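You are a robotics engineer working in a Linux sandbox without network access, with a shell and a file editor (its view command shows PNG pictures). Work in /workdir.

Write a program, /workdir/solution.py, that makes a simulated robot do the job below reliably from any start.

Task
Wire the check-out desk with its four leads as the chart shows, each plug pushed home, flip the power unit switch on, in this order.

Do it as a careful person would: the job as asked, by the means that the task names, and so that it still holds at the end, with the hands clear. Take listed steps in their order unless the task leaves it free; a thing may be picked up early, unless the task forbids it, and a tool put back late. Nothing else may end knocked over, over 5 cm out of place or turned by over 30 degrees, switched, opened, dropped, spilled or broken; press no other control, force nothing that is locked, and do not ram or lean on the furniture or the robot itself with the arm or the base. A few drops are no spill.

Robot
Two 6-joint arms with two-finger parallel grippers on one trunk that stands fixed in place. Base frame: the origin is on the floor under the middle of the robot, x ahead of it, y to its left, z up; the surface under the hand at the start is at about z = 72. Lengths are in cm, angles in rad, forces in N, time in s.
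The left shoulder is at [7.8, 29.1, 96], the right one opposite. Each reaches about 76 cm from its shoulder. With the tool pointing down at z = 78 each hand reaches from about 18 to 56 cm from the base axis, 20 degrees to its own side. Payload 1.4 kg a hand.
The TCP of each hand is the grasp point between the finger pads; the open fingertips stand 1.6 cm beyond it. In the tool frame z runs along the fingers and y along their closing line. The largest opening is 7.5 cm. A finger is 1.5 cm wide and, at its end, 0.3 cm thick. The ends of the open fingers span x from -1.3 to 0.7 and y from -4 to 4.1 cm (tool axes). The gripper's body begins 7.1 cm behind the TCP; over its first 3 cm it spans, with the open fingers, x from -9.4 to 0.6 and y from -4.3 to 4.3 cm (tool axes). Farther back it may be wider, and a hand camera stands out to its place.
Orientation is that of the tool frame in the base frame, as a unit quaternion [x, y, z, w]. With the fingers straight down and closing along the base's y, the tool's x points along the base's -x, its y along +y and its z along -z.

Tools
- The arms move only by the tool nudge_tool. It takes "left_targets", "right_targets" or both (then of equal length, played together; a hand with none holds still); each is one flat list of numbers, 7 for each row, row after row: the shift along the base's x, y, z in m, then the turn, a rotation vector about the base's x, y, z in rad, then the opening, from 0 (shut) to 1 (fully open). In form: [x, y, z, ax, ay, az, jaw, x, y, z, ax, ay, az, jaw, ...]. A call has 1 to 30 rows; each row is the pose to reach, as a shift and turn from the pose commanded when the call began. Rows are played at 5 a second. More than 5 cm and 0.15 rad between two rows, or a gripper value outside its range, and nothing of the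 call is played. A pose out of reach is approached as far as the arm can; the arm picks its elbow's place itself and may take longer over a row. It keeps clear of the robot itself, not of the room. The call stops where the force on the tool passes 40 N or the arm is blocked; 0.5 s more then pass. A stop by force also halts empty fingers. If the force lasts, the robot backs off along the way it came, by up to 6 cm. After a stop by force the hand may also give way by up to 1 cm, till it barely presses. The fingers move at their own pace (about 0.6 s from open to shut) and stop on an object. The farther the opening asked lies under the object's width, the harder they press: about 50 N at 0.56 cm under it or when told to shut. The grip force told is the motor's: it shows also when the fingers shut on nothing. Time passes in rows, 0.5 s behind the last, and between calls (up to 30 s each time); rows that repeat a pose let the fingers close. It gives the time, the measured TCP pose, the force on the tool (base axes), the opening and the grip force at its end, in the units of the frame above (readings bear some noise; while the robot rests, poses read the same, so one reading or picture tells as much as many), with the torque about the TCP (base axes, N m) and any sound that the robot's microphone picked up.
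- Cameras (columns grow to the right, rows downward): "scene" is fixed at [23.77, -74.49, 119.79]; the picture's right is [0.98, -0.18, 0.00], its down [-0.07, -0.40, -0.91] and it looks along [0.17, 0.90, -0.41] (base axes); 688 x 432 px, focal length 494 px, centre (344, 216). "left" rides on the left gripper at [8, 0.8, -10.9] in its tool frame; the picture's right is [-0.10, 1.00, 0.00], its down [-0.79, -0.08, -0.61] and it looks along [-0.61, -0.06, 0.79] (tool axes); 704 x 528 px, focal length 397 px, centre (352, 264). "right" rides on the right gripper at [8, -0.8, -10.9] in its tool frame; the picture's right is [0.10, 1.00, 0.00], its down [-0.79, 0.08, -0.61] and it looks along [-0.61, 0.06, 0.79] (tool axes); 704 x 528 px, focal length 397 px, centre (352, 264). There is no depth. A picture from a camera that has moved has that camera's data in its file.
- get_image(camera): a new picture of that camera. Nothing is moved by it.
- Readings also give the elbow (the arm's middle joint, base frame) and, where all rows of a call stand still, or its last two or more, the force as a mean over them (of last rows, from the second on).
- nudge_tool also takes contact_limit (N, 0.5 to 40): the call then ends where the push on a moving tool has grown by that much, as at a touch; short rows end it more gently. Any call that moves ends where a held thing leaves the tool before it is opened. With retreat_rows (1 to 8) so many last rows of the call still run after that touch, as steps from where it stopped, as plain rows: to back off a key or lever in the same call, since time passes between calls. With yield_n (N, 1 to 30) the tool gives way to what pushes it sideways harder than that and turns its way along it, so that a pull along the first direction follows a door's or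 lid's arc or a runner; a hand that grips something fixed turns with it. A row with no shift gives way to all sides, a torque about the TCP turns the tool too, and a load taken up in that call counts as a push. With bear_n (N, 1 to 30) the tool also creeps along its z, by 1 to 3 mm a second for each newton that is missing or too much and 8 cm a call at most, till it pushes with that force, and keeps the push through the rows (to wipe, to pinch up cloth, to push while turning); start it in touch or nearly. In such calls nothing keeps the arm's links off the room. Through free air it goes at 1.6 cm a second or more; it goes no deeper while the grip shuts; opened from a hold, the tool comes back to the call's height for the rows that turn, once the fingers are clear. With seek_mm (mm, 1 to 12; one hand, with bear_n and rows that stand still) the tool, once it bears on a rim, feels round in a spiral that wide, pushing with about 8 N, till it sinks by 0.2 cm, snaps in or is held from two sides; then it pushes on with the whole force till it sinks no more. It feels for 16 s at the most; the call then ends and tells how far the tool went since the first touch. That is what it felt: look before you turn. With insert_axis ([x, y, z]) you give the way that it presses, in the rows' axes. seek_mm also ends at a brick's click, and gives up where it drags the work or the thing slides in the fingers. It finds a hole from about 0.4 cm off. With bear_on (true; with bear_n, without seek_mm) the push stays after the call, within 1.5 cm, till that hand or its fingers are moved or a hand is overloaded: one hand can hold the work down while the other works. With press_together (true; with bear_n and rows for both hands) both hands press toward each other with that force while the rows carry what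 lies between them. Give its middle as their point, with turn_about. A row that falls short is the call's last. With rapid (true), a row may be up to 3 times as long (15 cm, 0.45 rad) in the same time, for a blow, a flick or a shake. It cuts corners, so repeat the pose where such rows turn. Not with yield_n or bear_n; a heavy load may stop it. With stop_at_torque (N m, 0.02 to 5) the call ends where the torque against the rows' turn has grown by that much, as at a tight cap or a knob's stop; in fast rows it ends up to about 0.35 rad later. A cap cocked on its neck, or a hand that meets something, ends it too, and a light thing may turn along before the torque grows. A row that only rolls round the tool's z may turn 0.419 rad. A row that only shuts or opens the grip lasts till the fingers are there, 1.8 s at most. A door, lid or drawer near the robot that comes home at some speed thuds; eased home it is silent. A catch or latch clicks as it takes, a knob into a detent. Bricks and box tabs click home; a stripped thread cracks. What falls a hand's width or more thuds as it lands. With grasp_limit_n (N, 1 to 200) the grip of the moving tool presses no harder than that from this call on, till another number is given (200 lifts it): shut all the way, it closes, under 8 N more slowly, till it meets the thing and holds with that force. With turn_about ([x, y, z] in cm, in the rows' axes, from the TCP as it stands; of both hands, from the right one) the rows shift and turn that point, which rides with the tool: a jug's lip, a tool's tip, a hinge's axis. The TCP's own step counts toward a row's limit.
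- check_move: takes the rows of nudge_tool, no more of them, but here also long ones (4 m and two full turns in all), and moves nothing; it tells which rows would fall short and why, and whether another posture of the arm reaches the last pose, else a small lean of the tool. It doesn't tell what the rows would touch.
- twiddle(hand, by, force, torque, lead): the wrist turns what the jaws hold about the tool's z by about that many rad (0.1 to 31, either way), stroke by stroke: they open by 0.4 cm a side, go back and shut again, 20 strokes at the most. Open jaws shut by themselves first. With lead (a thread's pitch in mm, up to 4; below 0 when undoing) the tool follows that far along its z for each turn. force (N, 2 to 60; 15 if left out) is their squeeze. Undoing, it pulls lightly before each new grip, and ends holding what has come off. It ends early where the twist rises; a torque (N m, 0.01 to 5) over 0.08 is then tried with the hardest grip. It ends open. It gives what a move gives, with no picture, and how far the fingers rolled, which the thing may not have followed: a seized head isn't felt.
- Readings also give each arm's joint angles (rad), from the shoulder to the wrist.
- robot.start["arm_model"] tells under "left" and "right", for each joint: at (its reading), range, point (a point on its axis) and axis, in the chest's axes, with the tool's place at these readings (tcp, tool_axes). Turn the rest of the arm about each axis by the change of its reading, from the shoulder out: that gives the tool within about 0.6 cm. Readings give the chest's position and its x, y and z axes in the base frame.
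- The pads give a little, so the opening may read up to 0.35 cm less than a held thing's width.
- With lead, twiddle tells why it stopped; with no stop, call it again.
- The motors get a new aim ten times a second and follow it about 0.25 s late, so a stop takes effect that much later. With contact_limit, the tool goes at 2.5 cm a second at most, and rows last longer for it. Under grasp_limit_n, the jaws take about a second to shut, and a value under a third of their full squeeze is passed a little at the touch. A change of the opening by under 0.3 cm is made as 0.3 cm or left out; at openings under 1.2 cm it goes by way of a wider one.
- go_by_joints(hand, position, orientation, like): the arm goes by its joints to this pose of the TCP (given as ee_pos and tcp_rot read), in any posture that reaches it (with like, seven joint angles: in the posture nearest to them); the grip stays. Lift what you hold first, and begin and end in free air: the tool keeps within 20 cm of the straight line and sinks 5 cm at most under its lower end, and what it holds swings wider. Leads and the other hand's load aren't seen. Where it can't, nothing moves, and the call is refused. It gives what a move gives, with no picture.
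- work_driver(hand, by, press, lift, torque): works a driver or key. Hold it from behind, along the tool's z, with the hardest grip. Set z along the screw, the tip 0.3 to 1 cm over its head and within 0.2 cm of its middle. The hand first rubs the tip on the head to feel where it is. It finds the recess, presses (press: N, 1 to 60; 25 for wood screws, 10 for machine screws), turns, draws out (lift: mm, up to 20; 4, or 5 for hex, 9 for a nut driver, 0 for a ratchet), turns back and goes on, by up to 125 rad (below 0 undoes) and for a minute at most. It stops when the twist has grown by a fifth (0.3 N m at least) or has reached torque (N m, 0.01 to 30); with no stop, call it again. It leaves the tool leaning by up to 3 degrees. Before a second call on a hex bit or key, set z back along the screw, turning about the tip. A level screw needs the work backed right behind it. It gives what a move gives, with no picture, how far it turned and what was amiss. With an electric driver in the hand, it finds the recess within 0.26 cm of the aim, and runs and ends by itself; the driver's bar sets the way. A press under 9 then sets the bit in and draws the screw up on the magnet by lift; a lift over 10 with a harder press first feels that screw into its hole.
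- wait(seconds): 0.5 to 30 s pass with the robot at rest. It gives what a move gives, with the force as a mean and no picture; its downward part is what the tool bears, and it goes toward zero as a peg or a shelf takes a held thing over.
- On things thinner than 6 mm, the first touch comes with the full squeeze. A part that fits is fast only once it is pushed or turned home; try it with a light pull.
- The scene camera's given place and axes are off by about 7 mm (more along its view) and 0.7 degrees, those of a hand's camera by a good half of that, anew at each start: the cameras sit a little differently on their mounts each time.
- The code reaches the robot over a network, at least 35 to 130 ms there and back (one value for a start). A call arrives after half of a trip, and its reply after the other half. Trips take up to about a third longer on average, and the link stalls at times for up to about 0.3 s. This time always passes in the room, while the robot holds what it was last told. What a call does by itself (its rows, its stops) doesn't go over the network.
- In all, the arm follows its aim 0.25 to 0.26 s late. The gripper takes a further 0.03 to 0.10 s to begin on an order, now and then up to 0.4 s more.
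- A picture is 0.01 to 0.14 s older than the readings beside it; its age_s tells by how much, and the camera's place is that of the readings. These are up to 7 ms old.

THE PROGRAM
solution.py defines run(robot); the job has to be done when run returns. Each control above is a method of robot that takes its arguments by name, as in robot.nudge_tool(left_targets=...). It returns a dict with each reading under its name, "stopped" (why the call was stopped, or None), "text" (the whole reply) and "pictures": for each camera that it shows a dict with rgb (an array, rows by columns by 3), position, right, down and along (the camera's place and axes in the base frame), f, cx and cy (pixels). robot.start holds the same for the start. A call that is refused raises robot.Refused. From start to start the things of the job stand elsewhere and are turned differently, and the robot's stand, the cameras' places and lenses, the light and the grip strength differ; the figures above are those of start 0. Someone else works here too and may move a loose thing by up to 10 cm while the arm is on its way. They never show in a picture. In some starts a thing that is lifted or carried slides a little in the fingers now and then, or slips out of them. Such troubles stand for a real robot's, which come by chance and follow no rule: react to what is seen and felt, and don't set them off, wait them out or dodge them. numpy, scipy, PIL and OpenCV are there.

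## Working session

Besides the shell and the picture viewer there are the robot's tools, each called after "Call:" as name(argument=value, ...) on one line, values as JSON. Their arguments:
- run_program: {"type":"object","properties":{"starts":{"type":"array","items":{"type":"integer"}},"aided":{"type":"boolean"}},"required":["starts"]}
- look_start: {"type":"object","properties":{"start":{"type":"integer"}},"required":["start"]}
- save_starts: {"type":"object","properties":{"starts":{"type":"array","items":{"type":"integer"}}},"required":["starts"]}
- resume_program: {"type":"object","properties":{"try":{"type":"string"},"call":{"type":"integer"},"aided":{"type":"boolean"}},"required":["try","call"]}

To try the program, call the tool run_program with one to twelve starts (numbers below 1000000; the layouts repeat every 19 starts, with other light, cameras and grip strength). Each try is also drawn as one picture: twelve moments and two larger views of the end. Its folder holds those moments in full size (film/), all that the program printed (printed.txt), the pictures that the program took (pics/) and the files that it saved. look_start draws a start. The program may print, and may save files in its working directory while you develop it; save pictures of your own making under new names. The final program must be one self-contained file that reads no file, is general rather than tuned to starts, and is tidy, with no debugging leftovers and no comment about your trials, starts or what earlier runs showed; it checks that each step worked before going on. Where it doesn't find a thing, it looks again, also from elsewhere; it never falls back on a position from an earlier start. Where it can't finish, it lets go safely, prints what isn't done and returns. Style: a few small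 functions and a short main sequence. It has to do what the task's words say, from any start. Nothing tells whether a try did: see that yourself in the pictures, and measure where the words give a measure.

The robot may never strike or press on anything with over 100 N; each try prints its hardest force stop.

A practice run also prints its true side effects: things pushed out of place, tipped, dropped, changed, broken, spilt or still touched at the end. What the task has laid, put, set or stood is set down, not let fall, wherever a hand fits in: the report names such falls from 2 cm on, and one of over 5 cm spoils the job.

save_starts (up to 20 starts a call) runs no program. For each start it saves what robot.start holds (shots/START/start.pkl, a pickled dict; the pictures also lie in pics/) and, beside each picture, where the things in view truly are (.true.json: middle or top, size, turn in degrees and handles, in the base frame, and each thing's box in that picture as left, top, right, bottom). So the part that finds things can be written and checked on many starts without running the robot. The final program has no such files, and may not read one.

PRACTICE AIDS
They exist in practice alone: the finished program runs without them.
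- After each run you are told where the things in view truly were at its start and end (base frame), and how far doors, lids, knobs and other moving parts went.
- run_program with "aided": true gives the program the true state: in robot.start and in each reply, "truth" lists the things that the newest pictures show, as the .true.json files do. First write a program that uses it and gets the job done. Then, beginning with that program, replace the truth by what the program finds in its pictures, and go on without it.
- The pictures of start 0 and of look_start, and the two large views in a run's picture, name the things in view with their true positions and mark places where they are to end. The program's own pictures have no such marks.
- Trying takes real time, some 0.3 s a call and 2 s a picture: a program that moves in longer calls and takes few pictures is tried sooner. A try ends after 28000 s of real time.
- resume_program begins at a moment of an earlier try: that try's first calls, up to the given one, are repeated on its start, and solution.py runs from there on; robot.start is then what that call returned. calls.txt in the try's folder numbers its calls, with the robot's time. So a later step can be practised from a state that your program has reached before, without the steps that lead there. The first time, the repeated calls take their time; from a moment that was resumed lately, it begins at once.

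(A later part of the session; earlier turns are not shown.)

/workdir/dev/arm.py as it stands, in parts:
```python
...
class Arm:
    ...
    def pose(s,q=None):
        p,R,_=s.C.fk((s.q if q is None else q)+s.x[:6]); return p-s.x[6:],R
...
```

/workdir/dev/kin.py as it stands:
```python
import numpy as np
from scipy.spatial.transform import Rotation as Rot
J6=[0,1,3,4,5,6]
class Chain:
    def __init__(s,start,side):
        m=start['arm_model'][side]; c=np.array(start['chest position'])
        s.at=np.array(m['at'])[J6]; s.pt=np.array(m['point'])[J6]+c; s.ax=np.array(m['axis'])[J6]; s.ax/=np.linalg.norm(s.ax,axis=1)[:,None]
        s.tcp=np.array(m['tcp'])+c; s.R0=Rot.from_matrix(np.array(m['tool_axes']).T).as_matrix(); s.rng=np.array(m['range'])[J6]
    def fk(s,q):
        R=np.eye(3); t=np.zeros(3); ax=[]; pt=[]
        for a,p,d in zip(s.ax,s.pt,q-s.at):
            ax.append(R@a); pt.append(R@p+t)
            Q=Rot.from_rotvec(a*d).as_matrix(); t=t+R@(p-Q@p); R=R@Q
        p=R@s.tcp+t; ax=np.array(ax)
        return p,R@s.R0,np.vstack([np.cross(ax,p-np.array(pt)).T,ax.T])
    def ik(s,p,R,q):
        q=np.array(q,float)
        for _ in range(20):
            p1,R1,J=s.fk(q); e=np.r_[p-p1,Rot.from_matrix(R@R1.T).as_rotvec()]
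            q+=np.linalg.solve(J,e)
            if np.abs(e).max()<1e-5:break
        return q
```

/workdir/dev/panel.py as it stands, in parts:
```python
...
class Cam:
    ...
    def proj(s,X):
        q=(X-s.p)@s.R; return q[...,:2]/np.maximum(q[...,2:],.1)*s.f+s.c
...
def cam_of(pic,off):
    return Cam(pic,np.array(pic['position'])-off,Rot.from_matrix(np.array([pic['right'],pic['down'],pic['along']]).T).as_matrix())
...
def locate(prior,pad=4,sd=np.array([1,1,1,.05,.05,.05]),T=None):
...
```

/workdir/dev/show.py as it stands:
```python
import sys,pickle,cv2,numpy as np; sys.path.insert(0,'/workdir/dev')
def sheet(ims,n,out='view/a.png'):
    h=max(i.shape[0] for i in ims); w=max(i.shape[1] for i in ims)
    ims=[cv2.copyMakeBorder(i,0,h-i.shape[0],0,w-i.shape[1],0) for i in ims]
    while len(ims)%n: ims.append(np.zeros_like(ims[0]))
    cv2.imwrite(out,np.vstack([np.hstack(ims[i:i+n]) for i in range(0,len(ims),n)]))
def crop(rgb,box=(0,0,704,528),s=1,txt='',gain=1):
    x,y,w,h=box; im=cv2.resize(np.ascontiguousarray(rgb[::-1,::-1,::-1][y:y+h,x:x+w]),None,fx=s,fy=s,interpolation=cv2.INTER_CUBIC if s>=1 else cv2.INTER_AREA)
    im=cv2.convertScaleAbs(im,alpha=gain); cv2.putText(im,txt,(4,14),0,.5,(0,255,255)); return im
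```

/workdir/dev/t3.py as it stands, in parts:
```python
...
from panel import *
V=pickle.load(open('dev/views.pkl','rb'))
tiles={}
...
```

View /workdir/view/a.png

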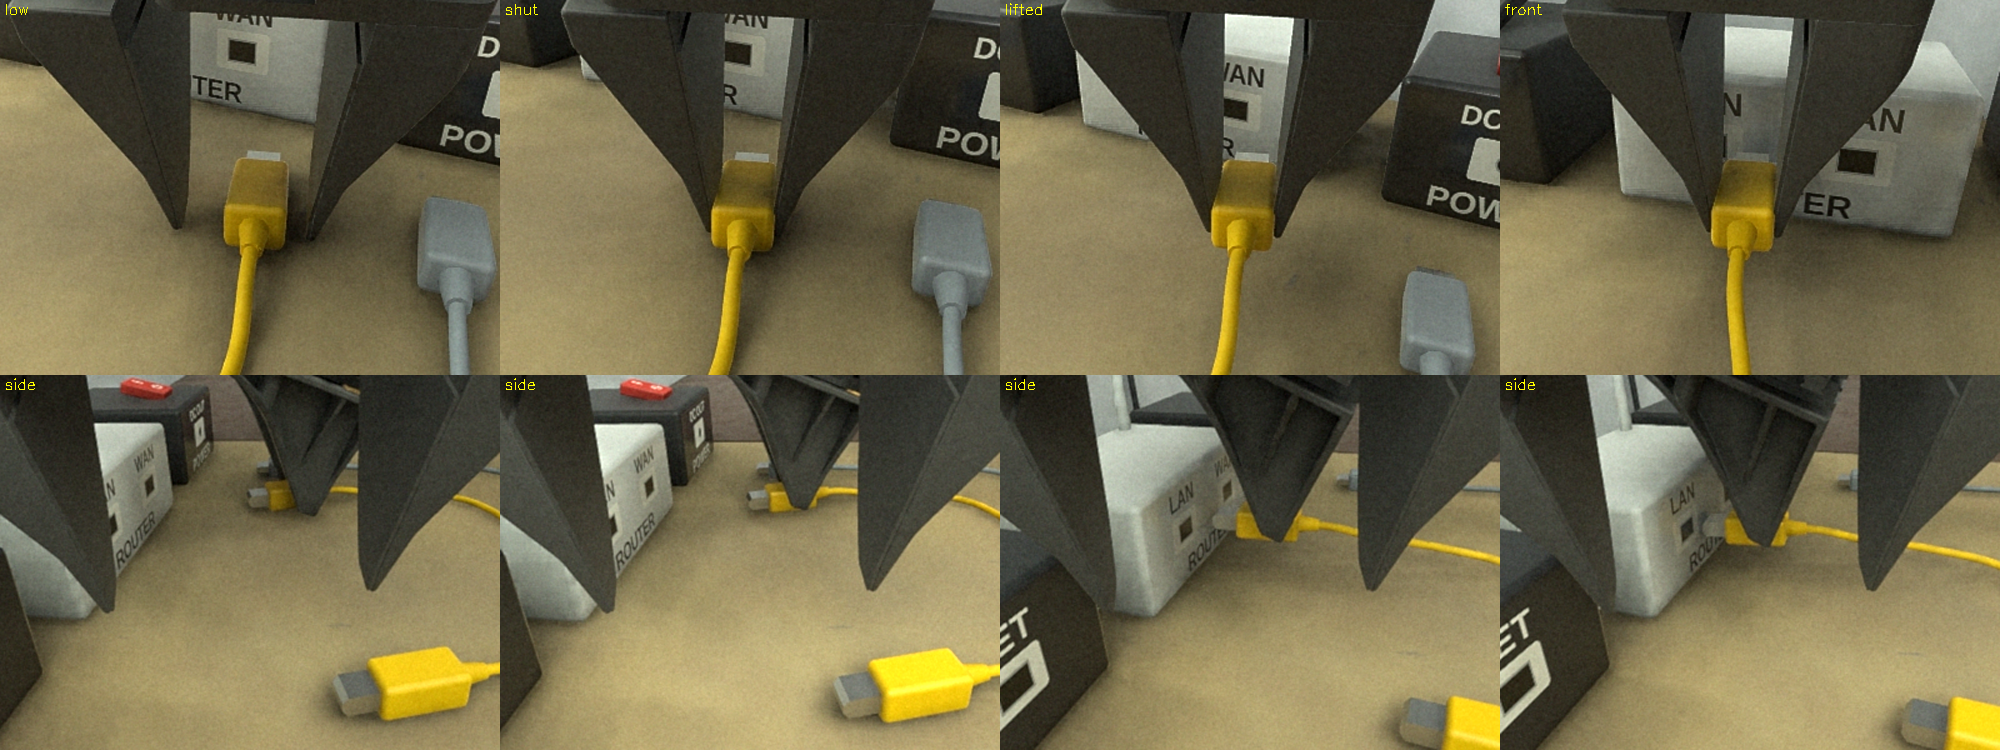

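```bash
cd /workdir; python3 - <<'E'
import sys; sys.path.insert(0,'dev')
from show import *
from panel import *
np.set_printoptions(precision=2,suppress=True,linewidth=200)
A=pickle.load(open('runs/005_start0/log.pkl','rb'))
for k,s,d in A:
    if k=='move' and abs(d['rep']['t']-26.7)<.05: print([l for l in d['rep']['text'].split('\n') if 'right' in l]); print([k for k in d['rep'] if not k.startswith(('left','right_','chest'))])
L=[(s,d) for k,s,d in A if k=='look']
ims=[]
for i,(s,d) in enumerate(L):
    if s=='left' and i in (9,22):
        r=[dd for ss,dd in L[:i] if ss=='right'][-1]; Rt=r['cam'].R@r['mR'].T; pt=r['cam'].p-Rt@r['mp']; c=d['cam']; print(i,pt,len(getattr(c,'m',[])),r['gap'])
        S=40; U,V=np.meshgrid((np.arange(14*S)-10*S)/S,(np.arange(12*S)-9*S)/S)
        X=pt+np.stack([U,np.full_like(U,r['gap']/2+.2),V],-1)@Rt.T; m=c.proj(X).astype('f4')
        im=cv2.convertScaleAbs(cv2.remap(c.pic['rgb'],m[...,0],m[...,1],cv2.INTER_CUBIC)[:,:,::-1].copy(),alpha=1.4)
        for a in range(14):
            for b in range(12): cv2.circle(im,(a*S,b*S),3 if (a,b)==(10,9) else 1,(0,0,255),-1)
        ims.append(im)
sheet(ims,2)
E
```

```text
['right_ee_pos: [43.45, -12.25, 75.91]', 'right_tcp_rot: [-0.05, 0.972, 0.013, 0.228]', 'right_ft_force: [-3.9, -3.1, 2.7]', 'right_ft_torque: [0.01, 0.0, 0.09]', 'right_finger_gap: 1.7', 'right_grasp_force: 49.7', 'right_joint angles: [0.471, 0.621, 0.0, 1.983, 0.103, 1.728, 0.333]', 'right_elbow: [21.49, -22.11, 117.5]', 'right hand out of reach, approached as far as the arm can: row 5 (row 5: the arm would meet the other arm; short by 1.5 cm and 0.052 rad)', "right joints allow a turn about the tool's z of: [1.745, 0.0]"]
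['stopped', 'text', 't', 'right hand out of reach, approached as far as the arm can', "right joints allow a turn about the tool's z of", 'truth']Traceback (most recent call last):
  File "<stdin>", line 19, in <module>
  File "/workdir/dev/show.py", line 3, in sheet
    h=max(i.shape[0] for i in ims); w=max(i.shape[1] for i in ims)
ValueError: max() iterable argument is empty
```

View /workdir/view/a.png

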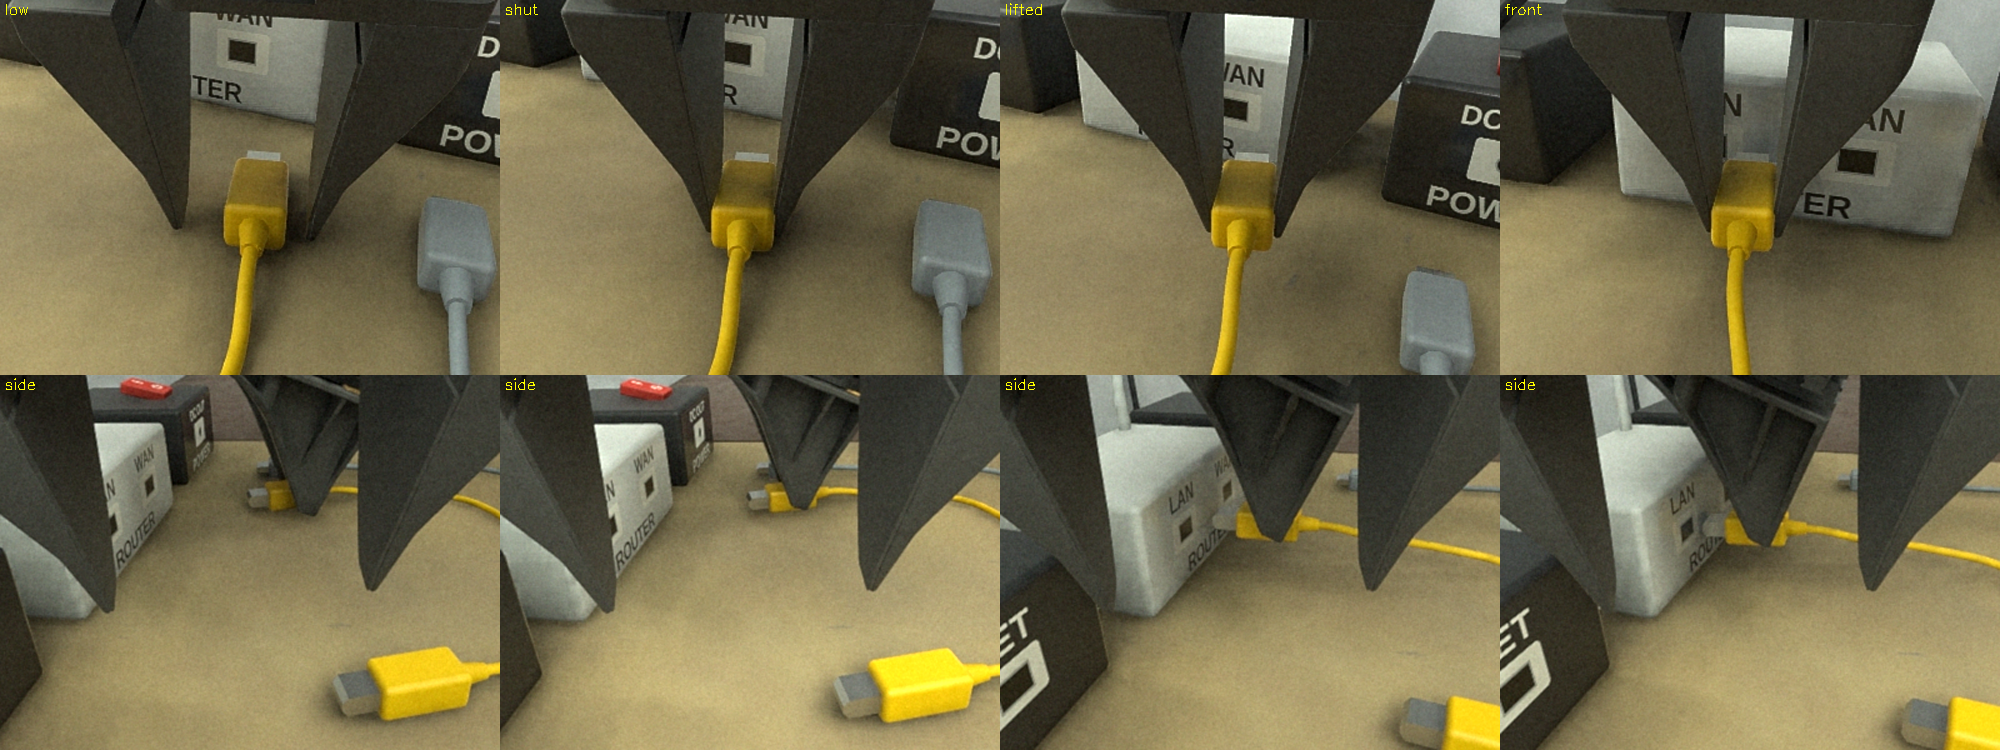

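```bash
cd /workdir; rm -f view/a.png; python3 - <<'E'
import sys; sys.path.insert(0,'dev')
from show import *
from panel import *
np.set_printoptions(precision=2,suppress=True,linewidth=200)
A=pickle.load(open('runs/005_start0/log.pkl','rb'))
L=[(s,d) for k,s,d in A if k=='look']
ims=[]; li=[i for i,(s,d) in enumerate(L) if s=='left']
for i in (li[2],li[6]):
        s,d=L[i]
        r=[dd for ss,dd in L[:i] if ss=='right'][-1]; Rt=r['cam'].R@r['mR'].T; pt=r['cam'].p-Rt@r['mp']; c=d['cam']; print(i,pt,len(getattr(c,'m',[])),r['gap'])
        S=40; U,V=np.meshgrid((np.arange(14*S)-10*S)/S,(np.arange(12*S)-9*S)/S)
        X=pt+np.stack([U,np.full_like(U,r['gap']/2+.2),V],-1)@Rt.T; m=c.proj(X).astype('f4')
        im=cv2.convertScaleAbs(cv2.remap(c.pic['rgb'],m[...,0],m[...,1],cv2.INTER_CUBIC)[:,:,::-1].copy(),alpha=1.4)
        for a in range(14):
            for b in range(12): cv2.circle(im,(a*S,b*S),3 if (a,b)==(10,9) else 1,(0,0,255),-1)
        ims.append(im)
sheet(ims,2)
E
```

```text
6 [ -9.43 -30.62  -0.58] 14 3.77
23 [ -5.08 -22.72   1.51] 14 1.7
```

View /workdir/view/a.png

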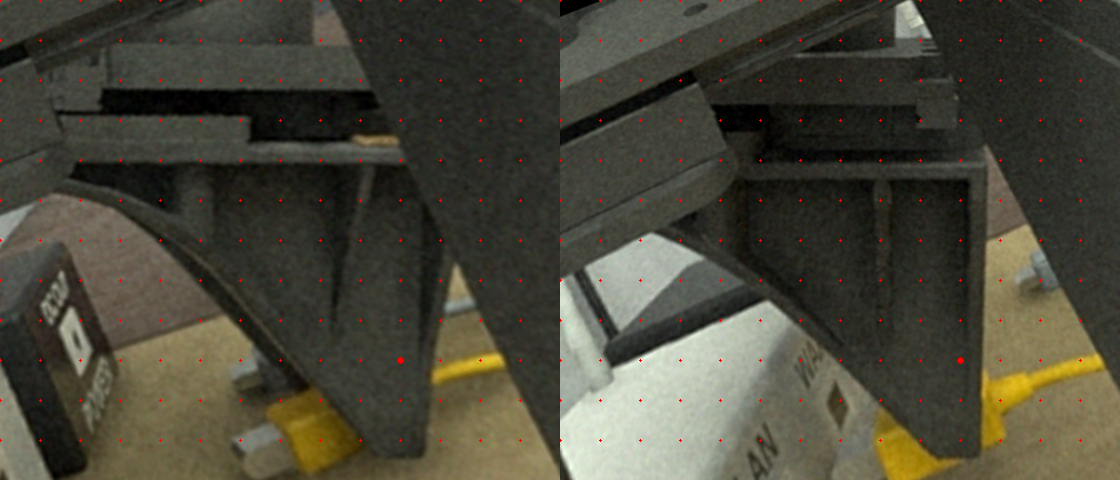

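```bash
cd /workdir; rm -f view/a.png; python3 - <<'E'
import sys; sys.path.insert(0,'dev')
from show import *
from panel import *
V=pickle.load(open('dev/views.pkl','rb'))
ims=[]
for st,side in((0,'right'),(1,'right'),(0,'left')):
    g=[c.pic['rgb'] for s,sd,rep,c in V if (s,sd)==(st,side) and rep['arm'][side+'_finger_gap']>7]
    m=np.max(g,0)
    for x in(190,400):
        im=cv2.convertScaleAbs(cv2.resize(np.ascontiguousarray(m[175:285,x:x+110,::-1]),None,fx=3,fy=3,interpolation=cv2.INTER_CUBIC),alpha=1.3)
        for a in range(0,110,10):
            for b in range(5,110,10): cv2.circle(im,(a*3+1,b*3+1),1,(0,0,255),-1)
        cv2.putText(im,f'{st} {side} x0={x} y0=180',(4,12),0,.45,(0,0,0)); ims.append(im)
sheet(ims,6)
E
```

```text
(no output)
```

View /workdir/view/a.png

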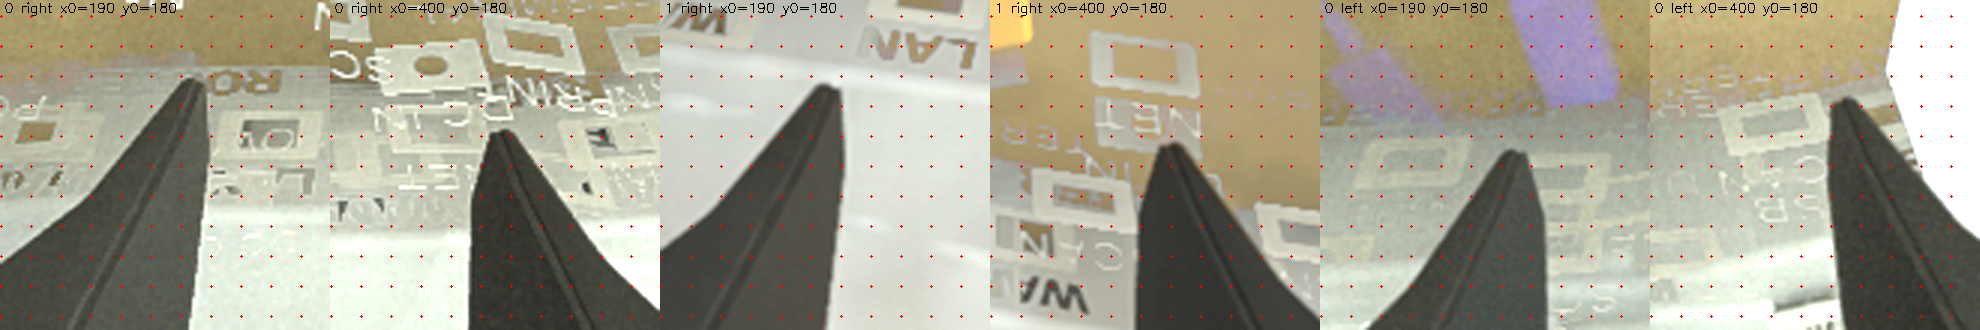

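```bash
cd /workdir; rm -f view/a.png; python3 - <<'E'
import sys; sys.path.insert(0,'dev')
from show import *
ims=[]
for s in range(19):
    d=pickle.load(open(f'shots/{s}/start.pkl','rb'))
    ims.append(crop(d['pictures']['left']['rgb'],(100,230,600,290),.66,str(s)))
sheet(ims,5)
E
```

```text
(no output)
```

View /workdir/view/a.png

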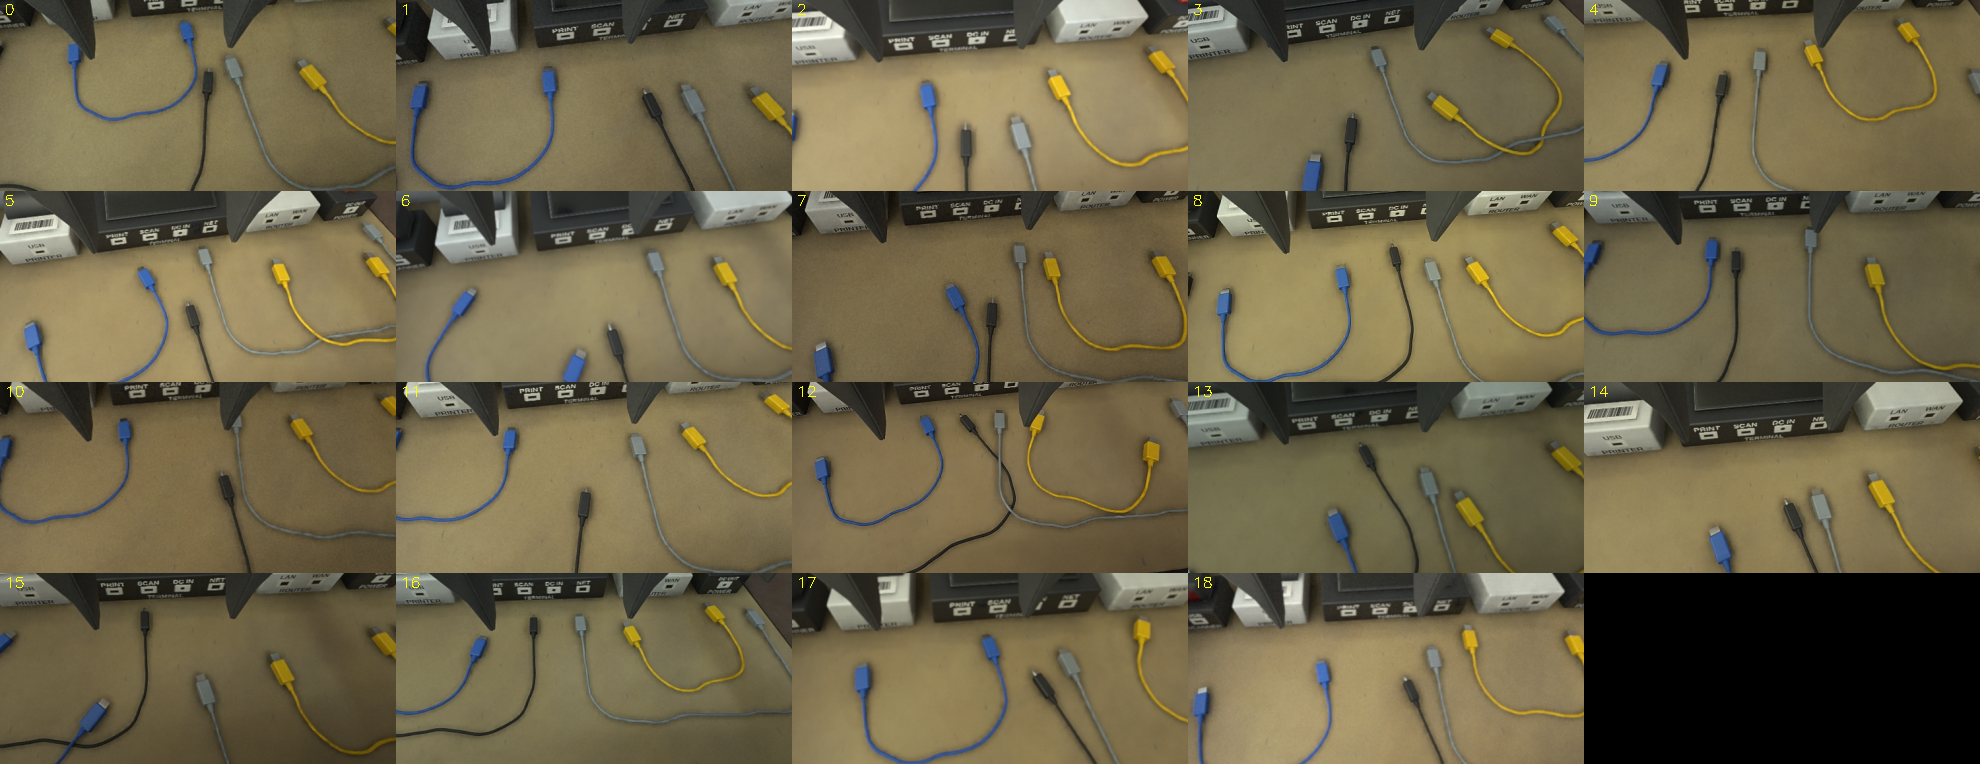

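```bash
cd /workdir; cat > dev/t4.py <<'E'
import sys,pickle,json,glob; sys.path.insert(0,'dev')
from panel import *
np.set_printoptions(precision=2,suppress=True,linewidth=200)
def apex(g,u):
    w=cv2.GaussianBlur(g[170:290,u-45:u+45],(0,0),.7)
    dark=np.percentile(w[95:],20); 
    light=np.median(w[:25]); m=(w<(dark+light)/2).astype('u1')
    m=cv2.morphologyEx(m,cv2.MORPH_OPEN,np.ones((2,2)))
    n,l,st,_=cv2.connectedComponentsWithStats(m); k=np.bincount(l[-8:][l[-8:]>0]).argmax()
    big=cv2.resize(w,None,fx=4,fy=4,interpolation=cv2.INTER_CUBIC)<(dark+light)/2
    big&=cv2.resize(cv2.dilate((l==k).astype('u1'),np.ones((3,3))),None,fx=4,fy=4,interpolation=0)>0
    v,uu=np.nonzero(big); top=v<v.min()+8
    return np.array([(uu[top].mean()+.5)/4-.5+u-45,(v.min())/4-.5+170]),top.sum()/16
col={}; SV=[]; tips={'left':[],'right':[]}
for s in range(19):
    d=pickle.load(open(f'shots/{s}/start.pkl','rb'))
    sw=[t for f in glob.glob(f'shots/{s}/pics/*.true.json') for t in json.load(open(f))['things'] if 'switch' in t['name']][0]['centre']
    off=np.array([sw[0]-3.5,sw[1]+37.5,75])
    for side in('left','right'):
        pic=d['pictures'][side]; c=locate(cam_of(pic,off)); T=json.load(open(f'shots/{s}/pics/000_{side}.true.json'))['things']; SV.append((s,side,c,off,T))
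        rgb=cv2.GaussianBlur(pic['rgb'].astype('f4'),(0,0),1); desk=np.median(rgb[20:180,150:550].reshape(-1,3),0)
        for t in T:
            if 'plug' not in t['name']: continue
            u,v=c.proj(np.array(t['centre'])-off+[0,0,.4]).round().astype(int)
            if 10<u<690 and 10<v<200:
                l=np.log(rgb[v,u]/desk); col.setdefault(t['name'],[]).append([l[1],l[0]-l[1],l[2]-l[1]])
        l=np.log(rgb[300,200]/desk); col.setdefault('finger',[]).append([l[1],l[0]-l[1],l[2]-l[1]])
        l=np.log(rgb[20:180:7,150:550:7].reshape(-1,3)/desk); col.setdefault('desk',[]).extend(np.c_[l[:,1],l[:,0]-l[:,1],l[:,2]-l[:,1]])
        g=cv2.cvtColor(pic['rgb'],cv2.COLOR_RGB2GRAY).astype('f4'); (a,wa),(b,wb)=apex(g,250),apex(g,455)
        if wa<16 and wb<16 and 190<np.linalg.norm(a-b)<230:
            ra,rb=[np.r_[(x-c.c)/c.f,1] for x in(a,b)]
            p=np.array(d[side+'_ee_pos']); R=Rot.from_quat(d[side+'_tcp_rot']).as_matrix(); c0=cam_of(pic,0); mR=R.T@c0.R; mp=R.T@(c0.p-p)
            k=np.linalg.lstsq(np.c_[mR@ra,-mR@rb],[0,-7.7,0],rcond=None)[0]
            tips[side].append(np.r_[mp+(mR@ra*k[0]+mR@rb*k[1])/2,np.linalg.norm(mR@ra*k[0]-mR@rb*k[1]+[0,7.7,0]),s])
for k,v in col.items(): print(k,len(v),np.percentile(v,[3,50,97],axis=0).T.round(2).tolist())
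for k,v in tips.items(): print(k,len(v),np.mean(v,0),np.std(v,0)); print(np.array(v).T)
pickle.dump(SV,open('dev/sv.pkl','wb'))
E
python3 dev/t4.py
```

```text
grey plug 37 [[-0.02, 0.06, 0.26], [-0.19, -0.17, -0.15], [0.29, 0.32, 0.34]]
yellow plug 44 [[0.15, 0.27, 0.41], [0.07, 0.09, 0.11], [-1.8, -1.52, -1.12]]
black plug 34 [[-1.1, -0.81, -0.28], [-0.15, -0.13, -0.1], [0.22, 0.26, 0.3]]
finger 38 [[-0.99, -0.8, -0.54], [-0.15, -0.12, -0.1], [0.2, 0.24, 0.27]]
desk 50692 [[-0.36, -0.0, 0.17], [-0.12, -0.0, 0.05], [-0.23, 0.0, 0.25]]
blue plug 34 [[-0.37, -0.25, 0.01], [-0.64, -0.54, -0.41], [0.72, 0.83, 0.9]]
left 13 [0.62 0.13 1.43 0.05 9.46] [0.26 0.38 0.53 0.06 4.53]
[[ 0.59  0.67  0.37  0.69  1.23  0.35  0.91  0.49  0.78  0.78  0.24  0.47  0.5 ]
 [ 0.31  0.01 -0.19  0.14 -0.29  0.21  0.23 -0.23  0.17 -0.07  1.29  0.06  0.11]
 [ 1.13  1.8   1.85  0.64  0.83  1.34  1.16  1.3   0.91  1.59  2.78  1.67  1.56]
 [ 0.04  0.01  0.03  0.05  0.04  0.01  0.25  0.04  0.01  0.04  0.12  0.02  0.03]
 [ 1.    3.    4.    7.    8.    9.   10.   11.   12.   13.   14.   15.   16.  ]]
right 10 [ 0.67 -0.03  1.55  0.27 10.6 ] [0.37 0.39 0.63 0.66 5.16]
[[ 0.92  0.76  0.93  0.75  0.05  0.46  0.42  0.94  1.33  0.17]
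 [ 0.03  0.43 -0.05  0.12 -0.54 -0.88 -0.04  0.31  0.41 -0.11]
 [ 1.33  1.94  1.2   1.1   1.22  2.7   2.43  1.07  0.63  1.92]
 [ 0.07  0.17  0.08  0.02  0.    2.23  0.03  0.02  0.05  0.02]
 [ 1.    4.    7.    9.   11.   12.   13.   14.   17.   18.  ]]
```

```bash
cd /workdir; cat > dev/plug.py <<'E'
from panel import *
import itertools
DESK=-3.0
def rv(A): return Rot.from_matrix(A).as_rotvec()
def rm(w): return Rot.from_rotvec(w).as_matrix()
BODY={'grey':np.array([3.2,1.75,1.3]),'blue':np.array([3.2,1.75,1.3]),'yellow':np.array([3.2,1.75,1.5]),'black':np.array([3.2,1.35,1.3])}
ROUND=.15
CORN=np.array(list(itertools.product((-1,1),repeat=3)))
def sample(im,uv):
    return cv2.remap(im,uv[...,0].astype('f4'),uv[...,1].astype('f4'),cv2.INTER_LINEAR)
def tones(cam):
    rgb=cv2.GaussianBlur(cam.pic['rgb'].astype('f4'),(0,0),.7)
    X=np.stack(np.broadcast_arrays(*np.meshgrid(np.arange(-32,-2,.7),np.arange(-42,38,.7)),DESK),-1).reshape(-1,3); uv=cam.proj(X)
    uv=uv[(uv>0).all(1)&(uv[:,0]<703)&(uv[:,1]<250)]
    c=sample(rgb,uv[None])[0]; warm=np.log((c[:,0]+1)/(c[:,2]+1)); c=c[warm>np.percentile(warm,35)]
    return (rgb+2)/(np.median(c,0)+2)
def likeness(t,colour):
    g=np.log(t[...,1]); cool=np.log(t[...,2]/t[...,0]); up=lambda v,a,b:np.clip((v-a)/(b-a),0,1)
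    if colour=='yellow': return up(cool,-.4,-.9)
    if colour=='blue': return up(cool,.7,1.05)
    neutral=up(cool,.15,.32)*up(cool,.95,.7)
    return neutral*(up(g,-.75,-.45) if colour=='grey' else up(g,-.15,-.45))
def rim(cam,p,R,size):
    C=CORN*(size/2-ROUND); uv=cam.proj(p+C@R.T); hull=cv2.convexHull(uv.astype('f4'),returnPoints=False).ravel(); X=[];N=[]
    for a,b in zip(hull,np.roll(hull,-1)):
        d=uv[b]-uv[a]; n=np.array([d[1],-d[0]])/np.linalg.norm(d); n*=np.sign(n@(uv[a]-uv.mean(0)))
        for k in np.linspace(0,1,int(np.linalg.norm(d)/2.5)+2): X.append(C[a]+k*(C[b]-C[a])); N.append(n)
    X,N=np.array(X),np.array(N); uv=cam.proj(p+X@R.T); free=np.ones(len(X),bool)
    for x in np.arange(0,3,.25):
        c=p-R[:,0]*(size[0]/2+x); free&=np.linalg.norm(uv-cam.proj(c),axis=1)>.5*cam.f/np.linalg.norm(c-cam.p)
    return X[free],N[free]
def edge_at(cam,p,R,X,N):
    P=p+X@R.T; return cam.proj(P)+N*(ROUND*cam.f/((P-cam.p)@cam.R[:,2]))[:,None]
def edges(cam,t,colour,p,R,size,reach):
    X,N=rim(cam,p,R,size); uv=edge_at(cam,p,R,X,N); s=np.arange(-reach-2.5,reach+2.6,.5); T=N[:,::-1]*[1,-1]
    prof=sum(sample(t,(uv+k*T)[:,None]+s[:,None]*N[:,None]) for k in(-1,0,1))/3+1e-3
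    like=likeness(prof,colour); d=prof[:,7:-3]-prof[:,3:-7]; m=prof[:,7:-3]+prof[:,3:-7]
    step=np.sqrt((d**2).sum(2)*.3+((d-m*((d*m).sum(2)/(m*m).sum(2))[...,None])**2).sum(2)*3)
    gate=like[:,:-10]*(1.15-like[:,10:]); k=(step*gate).argmax(1); i=np.arange(len(k))
    for _ in range(2): k=np.clip(k,1,step.shape[1]-2); k=k+np.stack([step[i,k+j] for j in(-1,0,1)]).argmax(0)-1
    ok=(k>0)&(k<step.shape[1]-1); k=np.clip(k,1,step.shape[1]-2); a,b,c=(step[i,k+j] for j in(-1,0,1))
    ok&=(b*gate[i,k]>.035)&(b>=np.maximum(a,c))&(uv>4).all(1)&(uv[:,0]<699)
    at=s[k+5]+.5*np.clip((c-a)/(2*(2*b-a-c)+1e-9),-1,1)
    return X[ok],N[ok],(uv+N*at[:,None])[ok],len(X)
def fit_plug(cam,t,colour,p0,R0,sd,reaches=(8,5,3,2),size=None):
    size=BODY[colour] if size is None else size; x=np.zeros(6); pose=lambda x:(p0+R0@x[:3],R0@rm(x[3:]))
    for reach in reaches:
        X,N,uv,n=edges(cam,t,colour,*pose(x),size,reach); sig=max(.6,reach/4)
        def res(x):
            e=((edge_at(cam,*pose(x),X,N)-uv)*N).sum(1)/sig; return np.r_[e/(1+e*e/2)**.25/1.5,x/sd]
        s=least_squares(res,x,method='lm',x_scale=sd); x=s.x
    e=((edge_at(cam,*pose(x),X,N)-uv)*N).sum(1)
    return *pose(x),(abs(e)<1).sum()/n,(X,N,uv,e)
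E
cat > dev/t5.py <<'E'
import sys,pickle; sys.path.insert(0,'dev')
from plug import *
import plug
from show import *
np.set_printoptions(precision=3,suppress=True,linewidth=200)
V=[(st,c,rep['off']+[50,10,75],rep['truth']) for st,side,rep,c in pickle.load(open('dev/views.pkl','rb'))]
O=[]; ims=[]
for st,c,off,T in V:
    t=tones(c)
    for th in T:
        if 'plug' not in th['name']: continue
        col=th['name'].split()[0]; R=rm([0,0,np.radians(th['yaw']+90)]); p=np.array(th['centre'])-off+R[:,0]*.0; p[2]=DESK+BODY[col][2]/2
        u,v=c.proj(p)
        if not(50<u<650 and 45<v<185) or np.linalg.norm(p-c.p)>26: continue
        p1,R1,q,(X,N,uv,e)=fit_plug(c,t,col,p,R,np.array([.5,.5,.3,.01,.01,.1]))
        if q>.7: O.append((st,col,tuple(th['centre']),c,p,R,X,N,uv))
        if len(ims)<24 and (len(O)%4==0 or q<.6):
            im=cv2.resize(c.pic['rgb'][:,:,::-1],None,fx=2,fy=2,interpolation=cv2.INTER_CUBIC)
            for a,b in zip(uv,e): cv2.circle(im,tuple((a*2+.5).round().astype(int)),1,(0,255,0) if abs(b)<1 else (0,0,255),-1)
            im=im[max(0,int(2*v)-110):int(2*v)+110,max(0,int(2*u)-110):int(2*u)+110].copy(); cv2.putText(im,'%.2f'%q,(3,14),0,.5,(0,0,255)); ims.append(im)
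sheet(ims,8); print(len(O))
keys=sorted({o[:3] for o in O}); cols=['grey','blue','yellow','black']
def res(x):
    r=[]; plug.ROUND=x[13]
    for st,col,k,c,p,R,X,N,uv in O:
        i=keys.index((st,col,k)); size=x[3*cols.index(col):][:3]; d=x[16+3*i:][:3]
        P=np.r_[p[:2]+d[:2]+x[14:16],x[12]+size[2]/2]; X2=X/(BODY[col]/2-.15)*(size/2-x[13])
        e=((edge_at(c,P,R@rm([0,0,d[2]]),X2,N)-uv)*N).sum(1)/.5; r.append(e/(1+e*e/2)**.25/3)
    return np.r_[np.concatenate(r),(x[16:].reshape(-1,3)/[.05,.05,.01]).ravel(),(x[13]-.15)/.02]
s=least_squares(res,np.r_[np.ravel([BODY[c] for c in cols]),DESK,.15,0,0,np.zeros(3*len(keys))])
print(s.x[:12].reshape(4,3),s.x[12:16]); 
for c in cols: print(c,np.array([s.x[16+3*i:][:3] for i,k in enumerate(keys) if k[1]==c]).T)
E
rm -f view/a.png; python3 dev/t5.py
```

```text
48
[[3.18  1.773 1.262]
 [3.174 1.772 1.264]
 [3.171 1.762 1.414]
 [3.191 1.332 1.245]] [-2.974  0.173  0.494 -0.001]
grey [[ 0.005  0.102  0.058  0.028 -0.011]
 [-0.021 -0.046  0.033  0.038 -0.004]
 [ 0.003  0.003 -0.002 -0.002  0.004]]
blue [[ 0.034  0.048  0.02   0.029  0.039  0.054]
 [-0.018  0.008  0.004  0.005  0.003  0.045]
 [-0.004  0.004  0.006  0.005  0.001  0.002]]
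yellow [[-0.092 -0.133 -0.137 -0.133]
 [ 0.017  0.015 -0.046  0.011]
 [-0.005  0.001  0.01  -0.01 ]]
black [[ 0.047  0.026  0.014]
 [-0.026  0.019 -0.038]
 [ 0.005  0.002  0.   ]]
```

View /workdir/view/a.png

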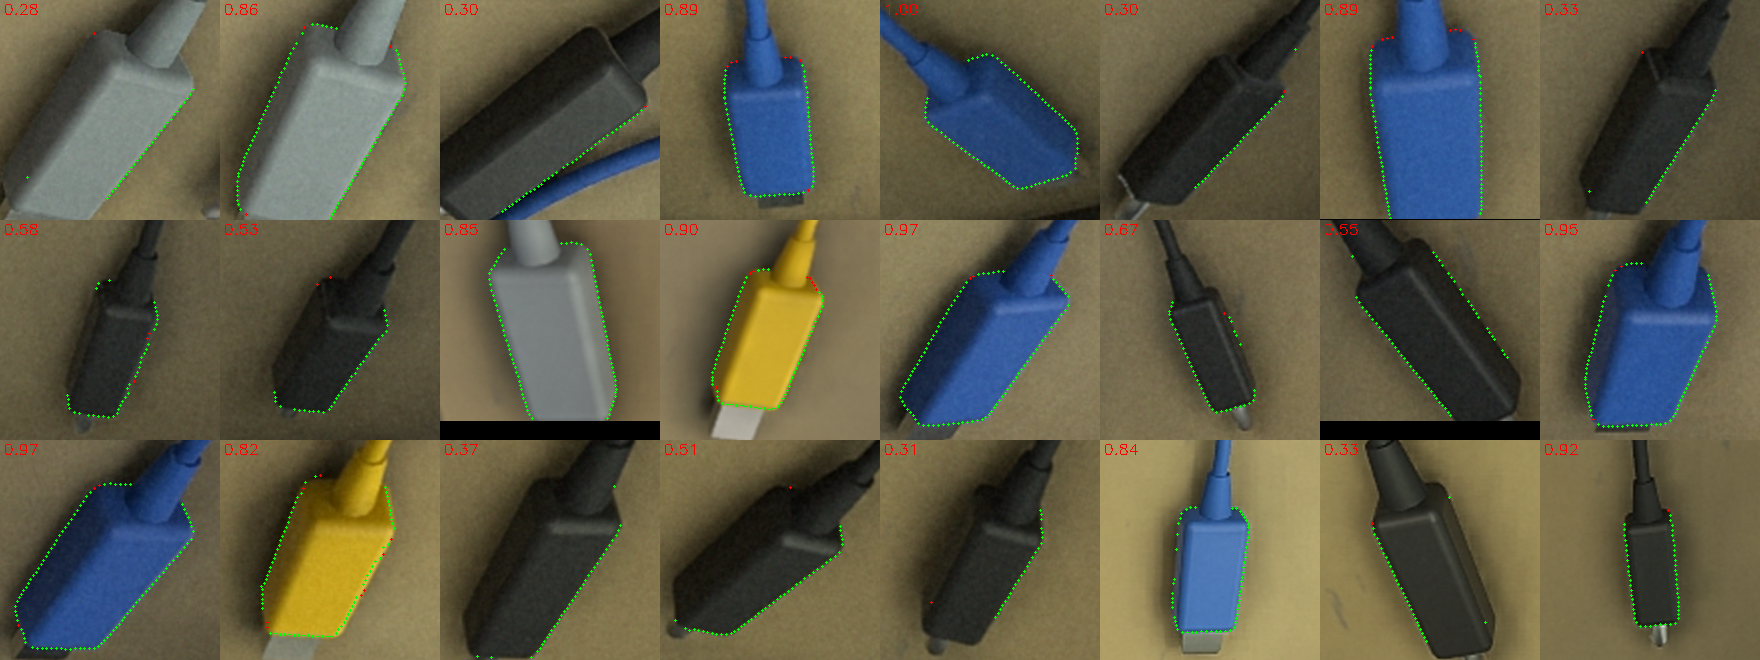

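```bash
cd /workdir; python3 - <<'E'
import sys,pickle; sys.path.insert(0,'dev')
from kin import *
np.set_printoptions(precision=3,suppress=True,linewidth=200)
for st in (0,1,8):
    L=pickle.load(open(f'runs/004_start{st}/log.pkl','rb')); start=L[0][2]
    for tag,side,d in L:
        if tag!='steps': continue
        C=Chain(start,side); E=[]; T=[]
        for cp,cR,rep in d:
            qm=np.array(rep[side+'_joint angles'])[J6]; p=np.array(rep[side+'_ee_pos']); R=Rot.from_quat(rep[side+'_tcp_rot']).as_matrix()
            q=C.ik(p,R,qm); E.append(C.ik(cp,cR,qm)-q); J=C.fk(q)[2]
            T.append(-J.T@np.r_[np.array(rep[side+'_ft_force'])/100,rep[side+'_ft_torque']])
        E=np.array(E);T=np.array(T); f=np.array([np.polyfit(E[:,j],T[:,j],1) for j in range(6)])
        print(st,side,'K',f[:,0].round(1),'e0',np.degrees(-f[:,1]/f[:,0]).round(2),'sd deg',np.degrees((T-E*f[:,0]-f[:,1]).std(0)/f[:,0]).round(2))
E
```

```text
0 right K [ 55.6   2.  102.6 -61.7 -27.1  10.8] e0 [ 0.09  6.18  0.1  -0.15 -0.03  0.28] sd deg [ 0.25 21.88  0.25 -0.54 -0.25  0.51]
0 left K [ 43.1   8.4 102.3 -40.  -12.6   8.6] e0 [-0.05  1.74 -0.06 -0.42  0.17 -0.04] sd deg [ 0.21  3.79  0.23 -0.88 -0.44  0.22]
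1 right K [ 55.2  -1.1  96.5 -61.  -22.6   9.6] e0 [ -0.05 -10.59   0.02  -0.25  -0.54  -0.08] sd deg [  0.27 -38.19   0.35  -0.6   -0.35   0.74]
1 left K [ 49.2   0.8  97.4 -20.   -7.7   9. ] e0 [ 0.06 12.94 -0.08 -0.79  0.51  0.15] sd deg [ 0.21 39.29  0.29 -1.97 -0.92  0.23]
8 right K [ 43.9   4.1 103.9 -62.6 -14.6   8.5] e0 [ 0.07  1.98 -0.   -0.19 -0.19  0.03] sd deg [ 0.36 10.1   0.27 -0.55 -0.47  0.68]
8 left K [ 37.1   0.3  91.4 -38.5  -9.3   8.3] e0 [-0.1  42.81  0.12 -0.57  0.2  -0.15] sd deg [ 0.28 96.15  0.29 -0.9  -0.61  0.26]
```

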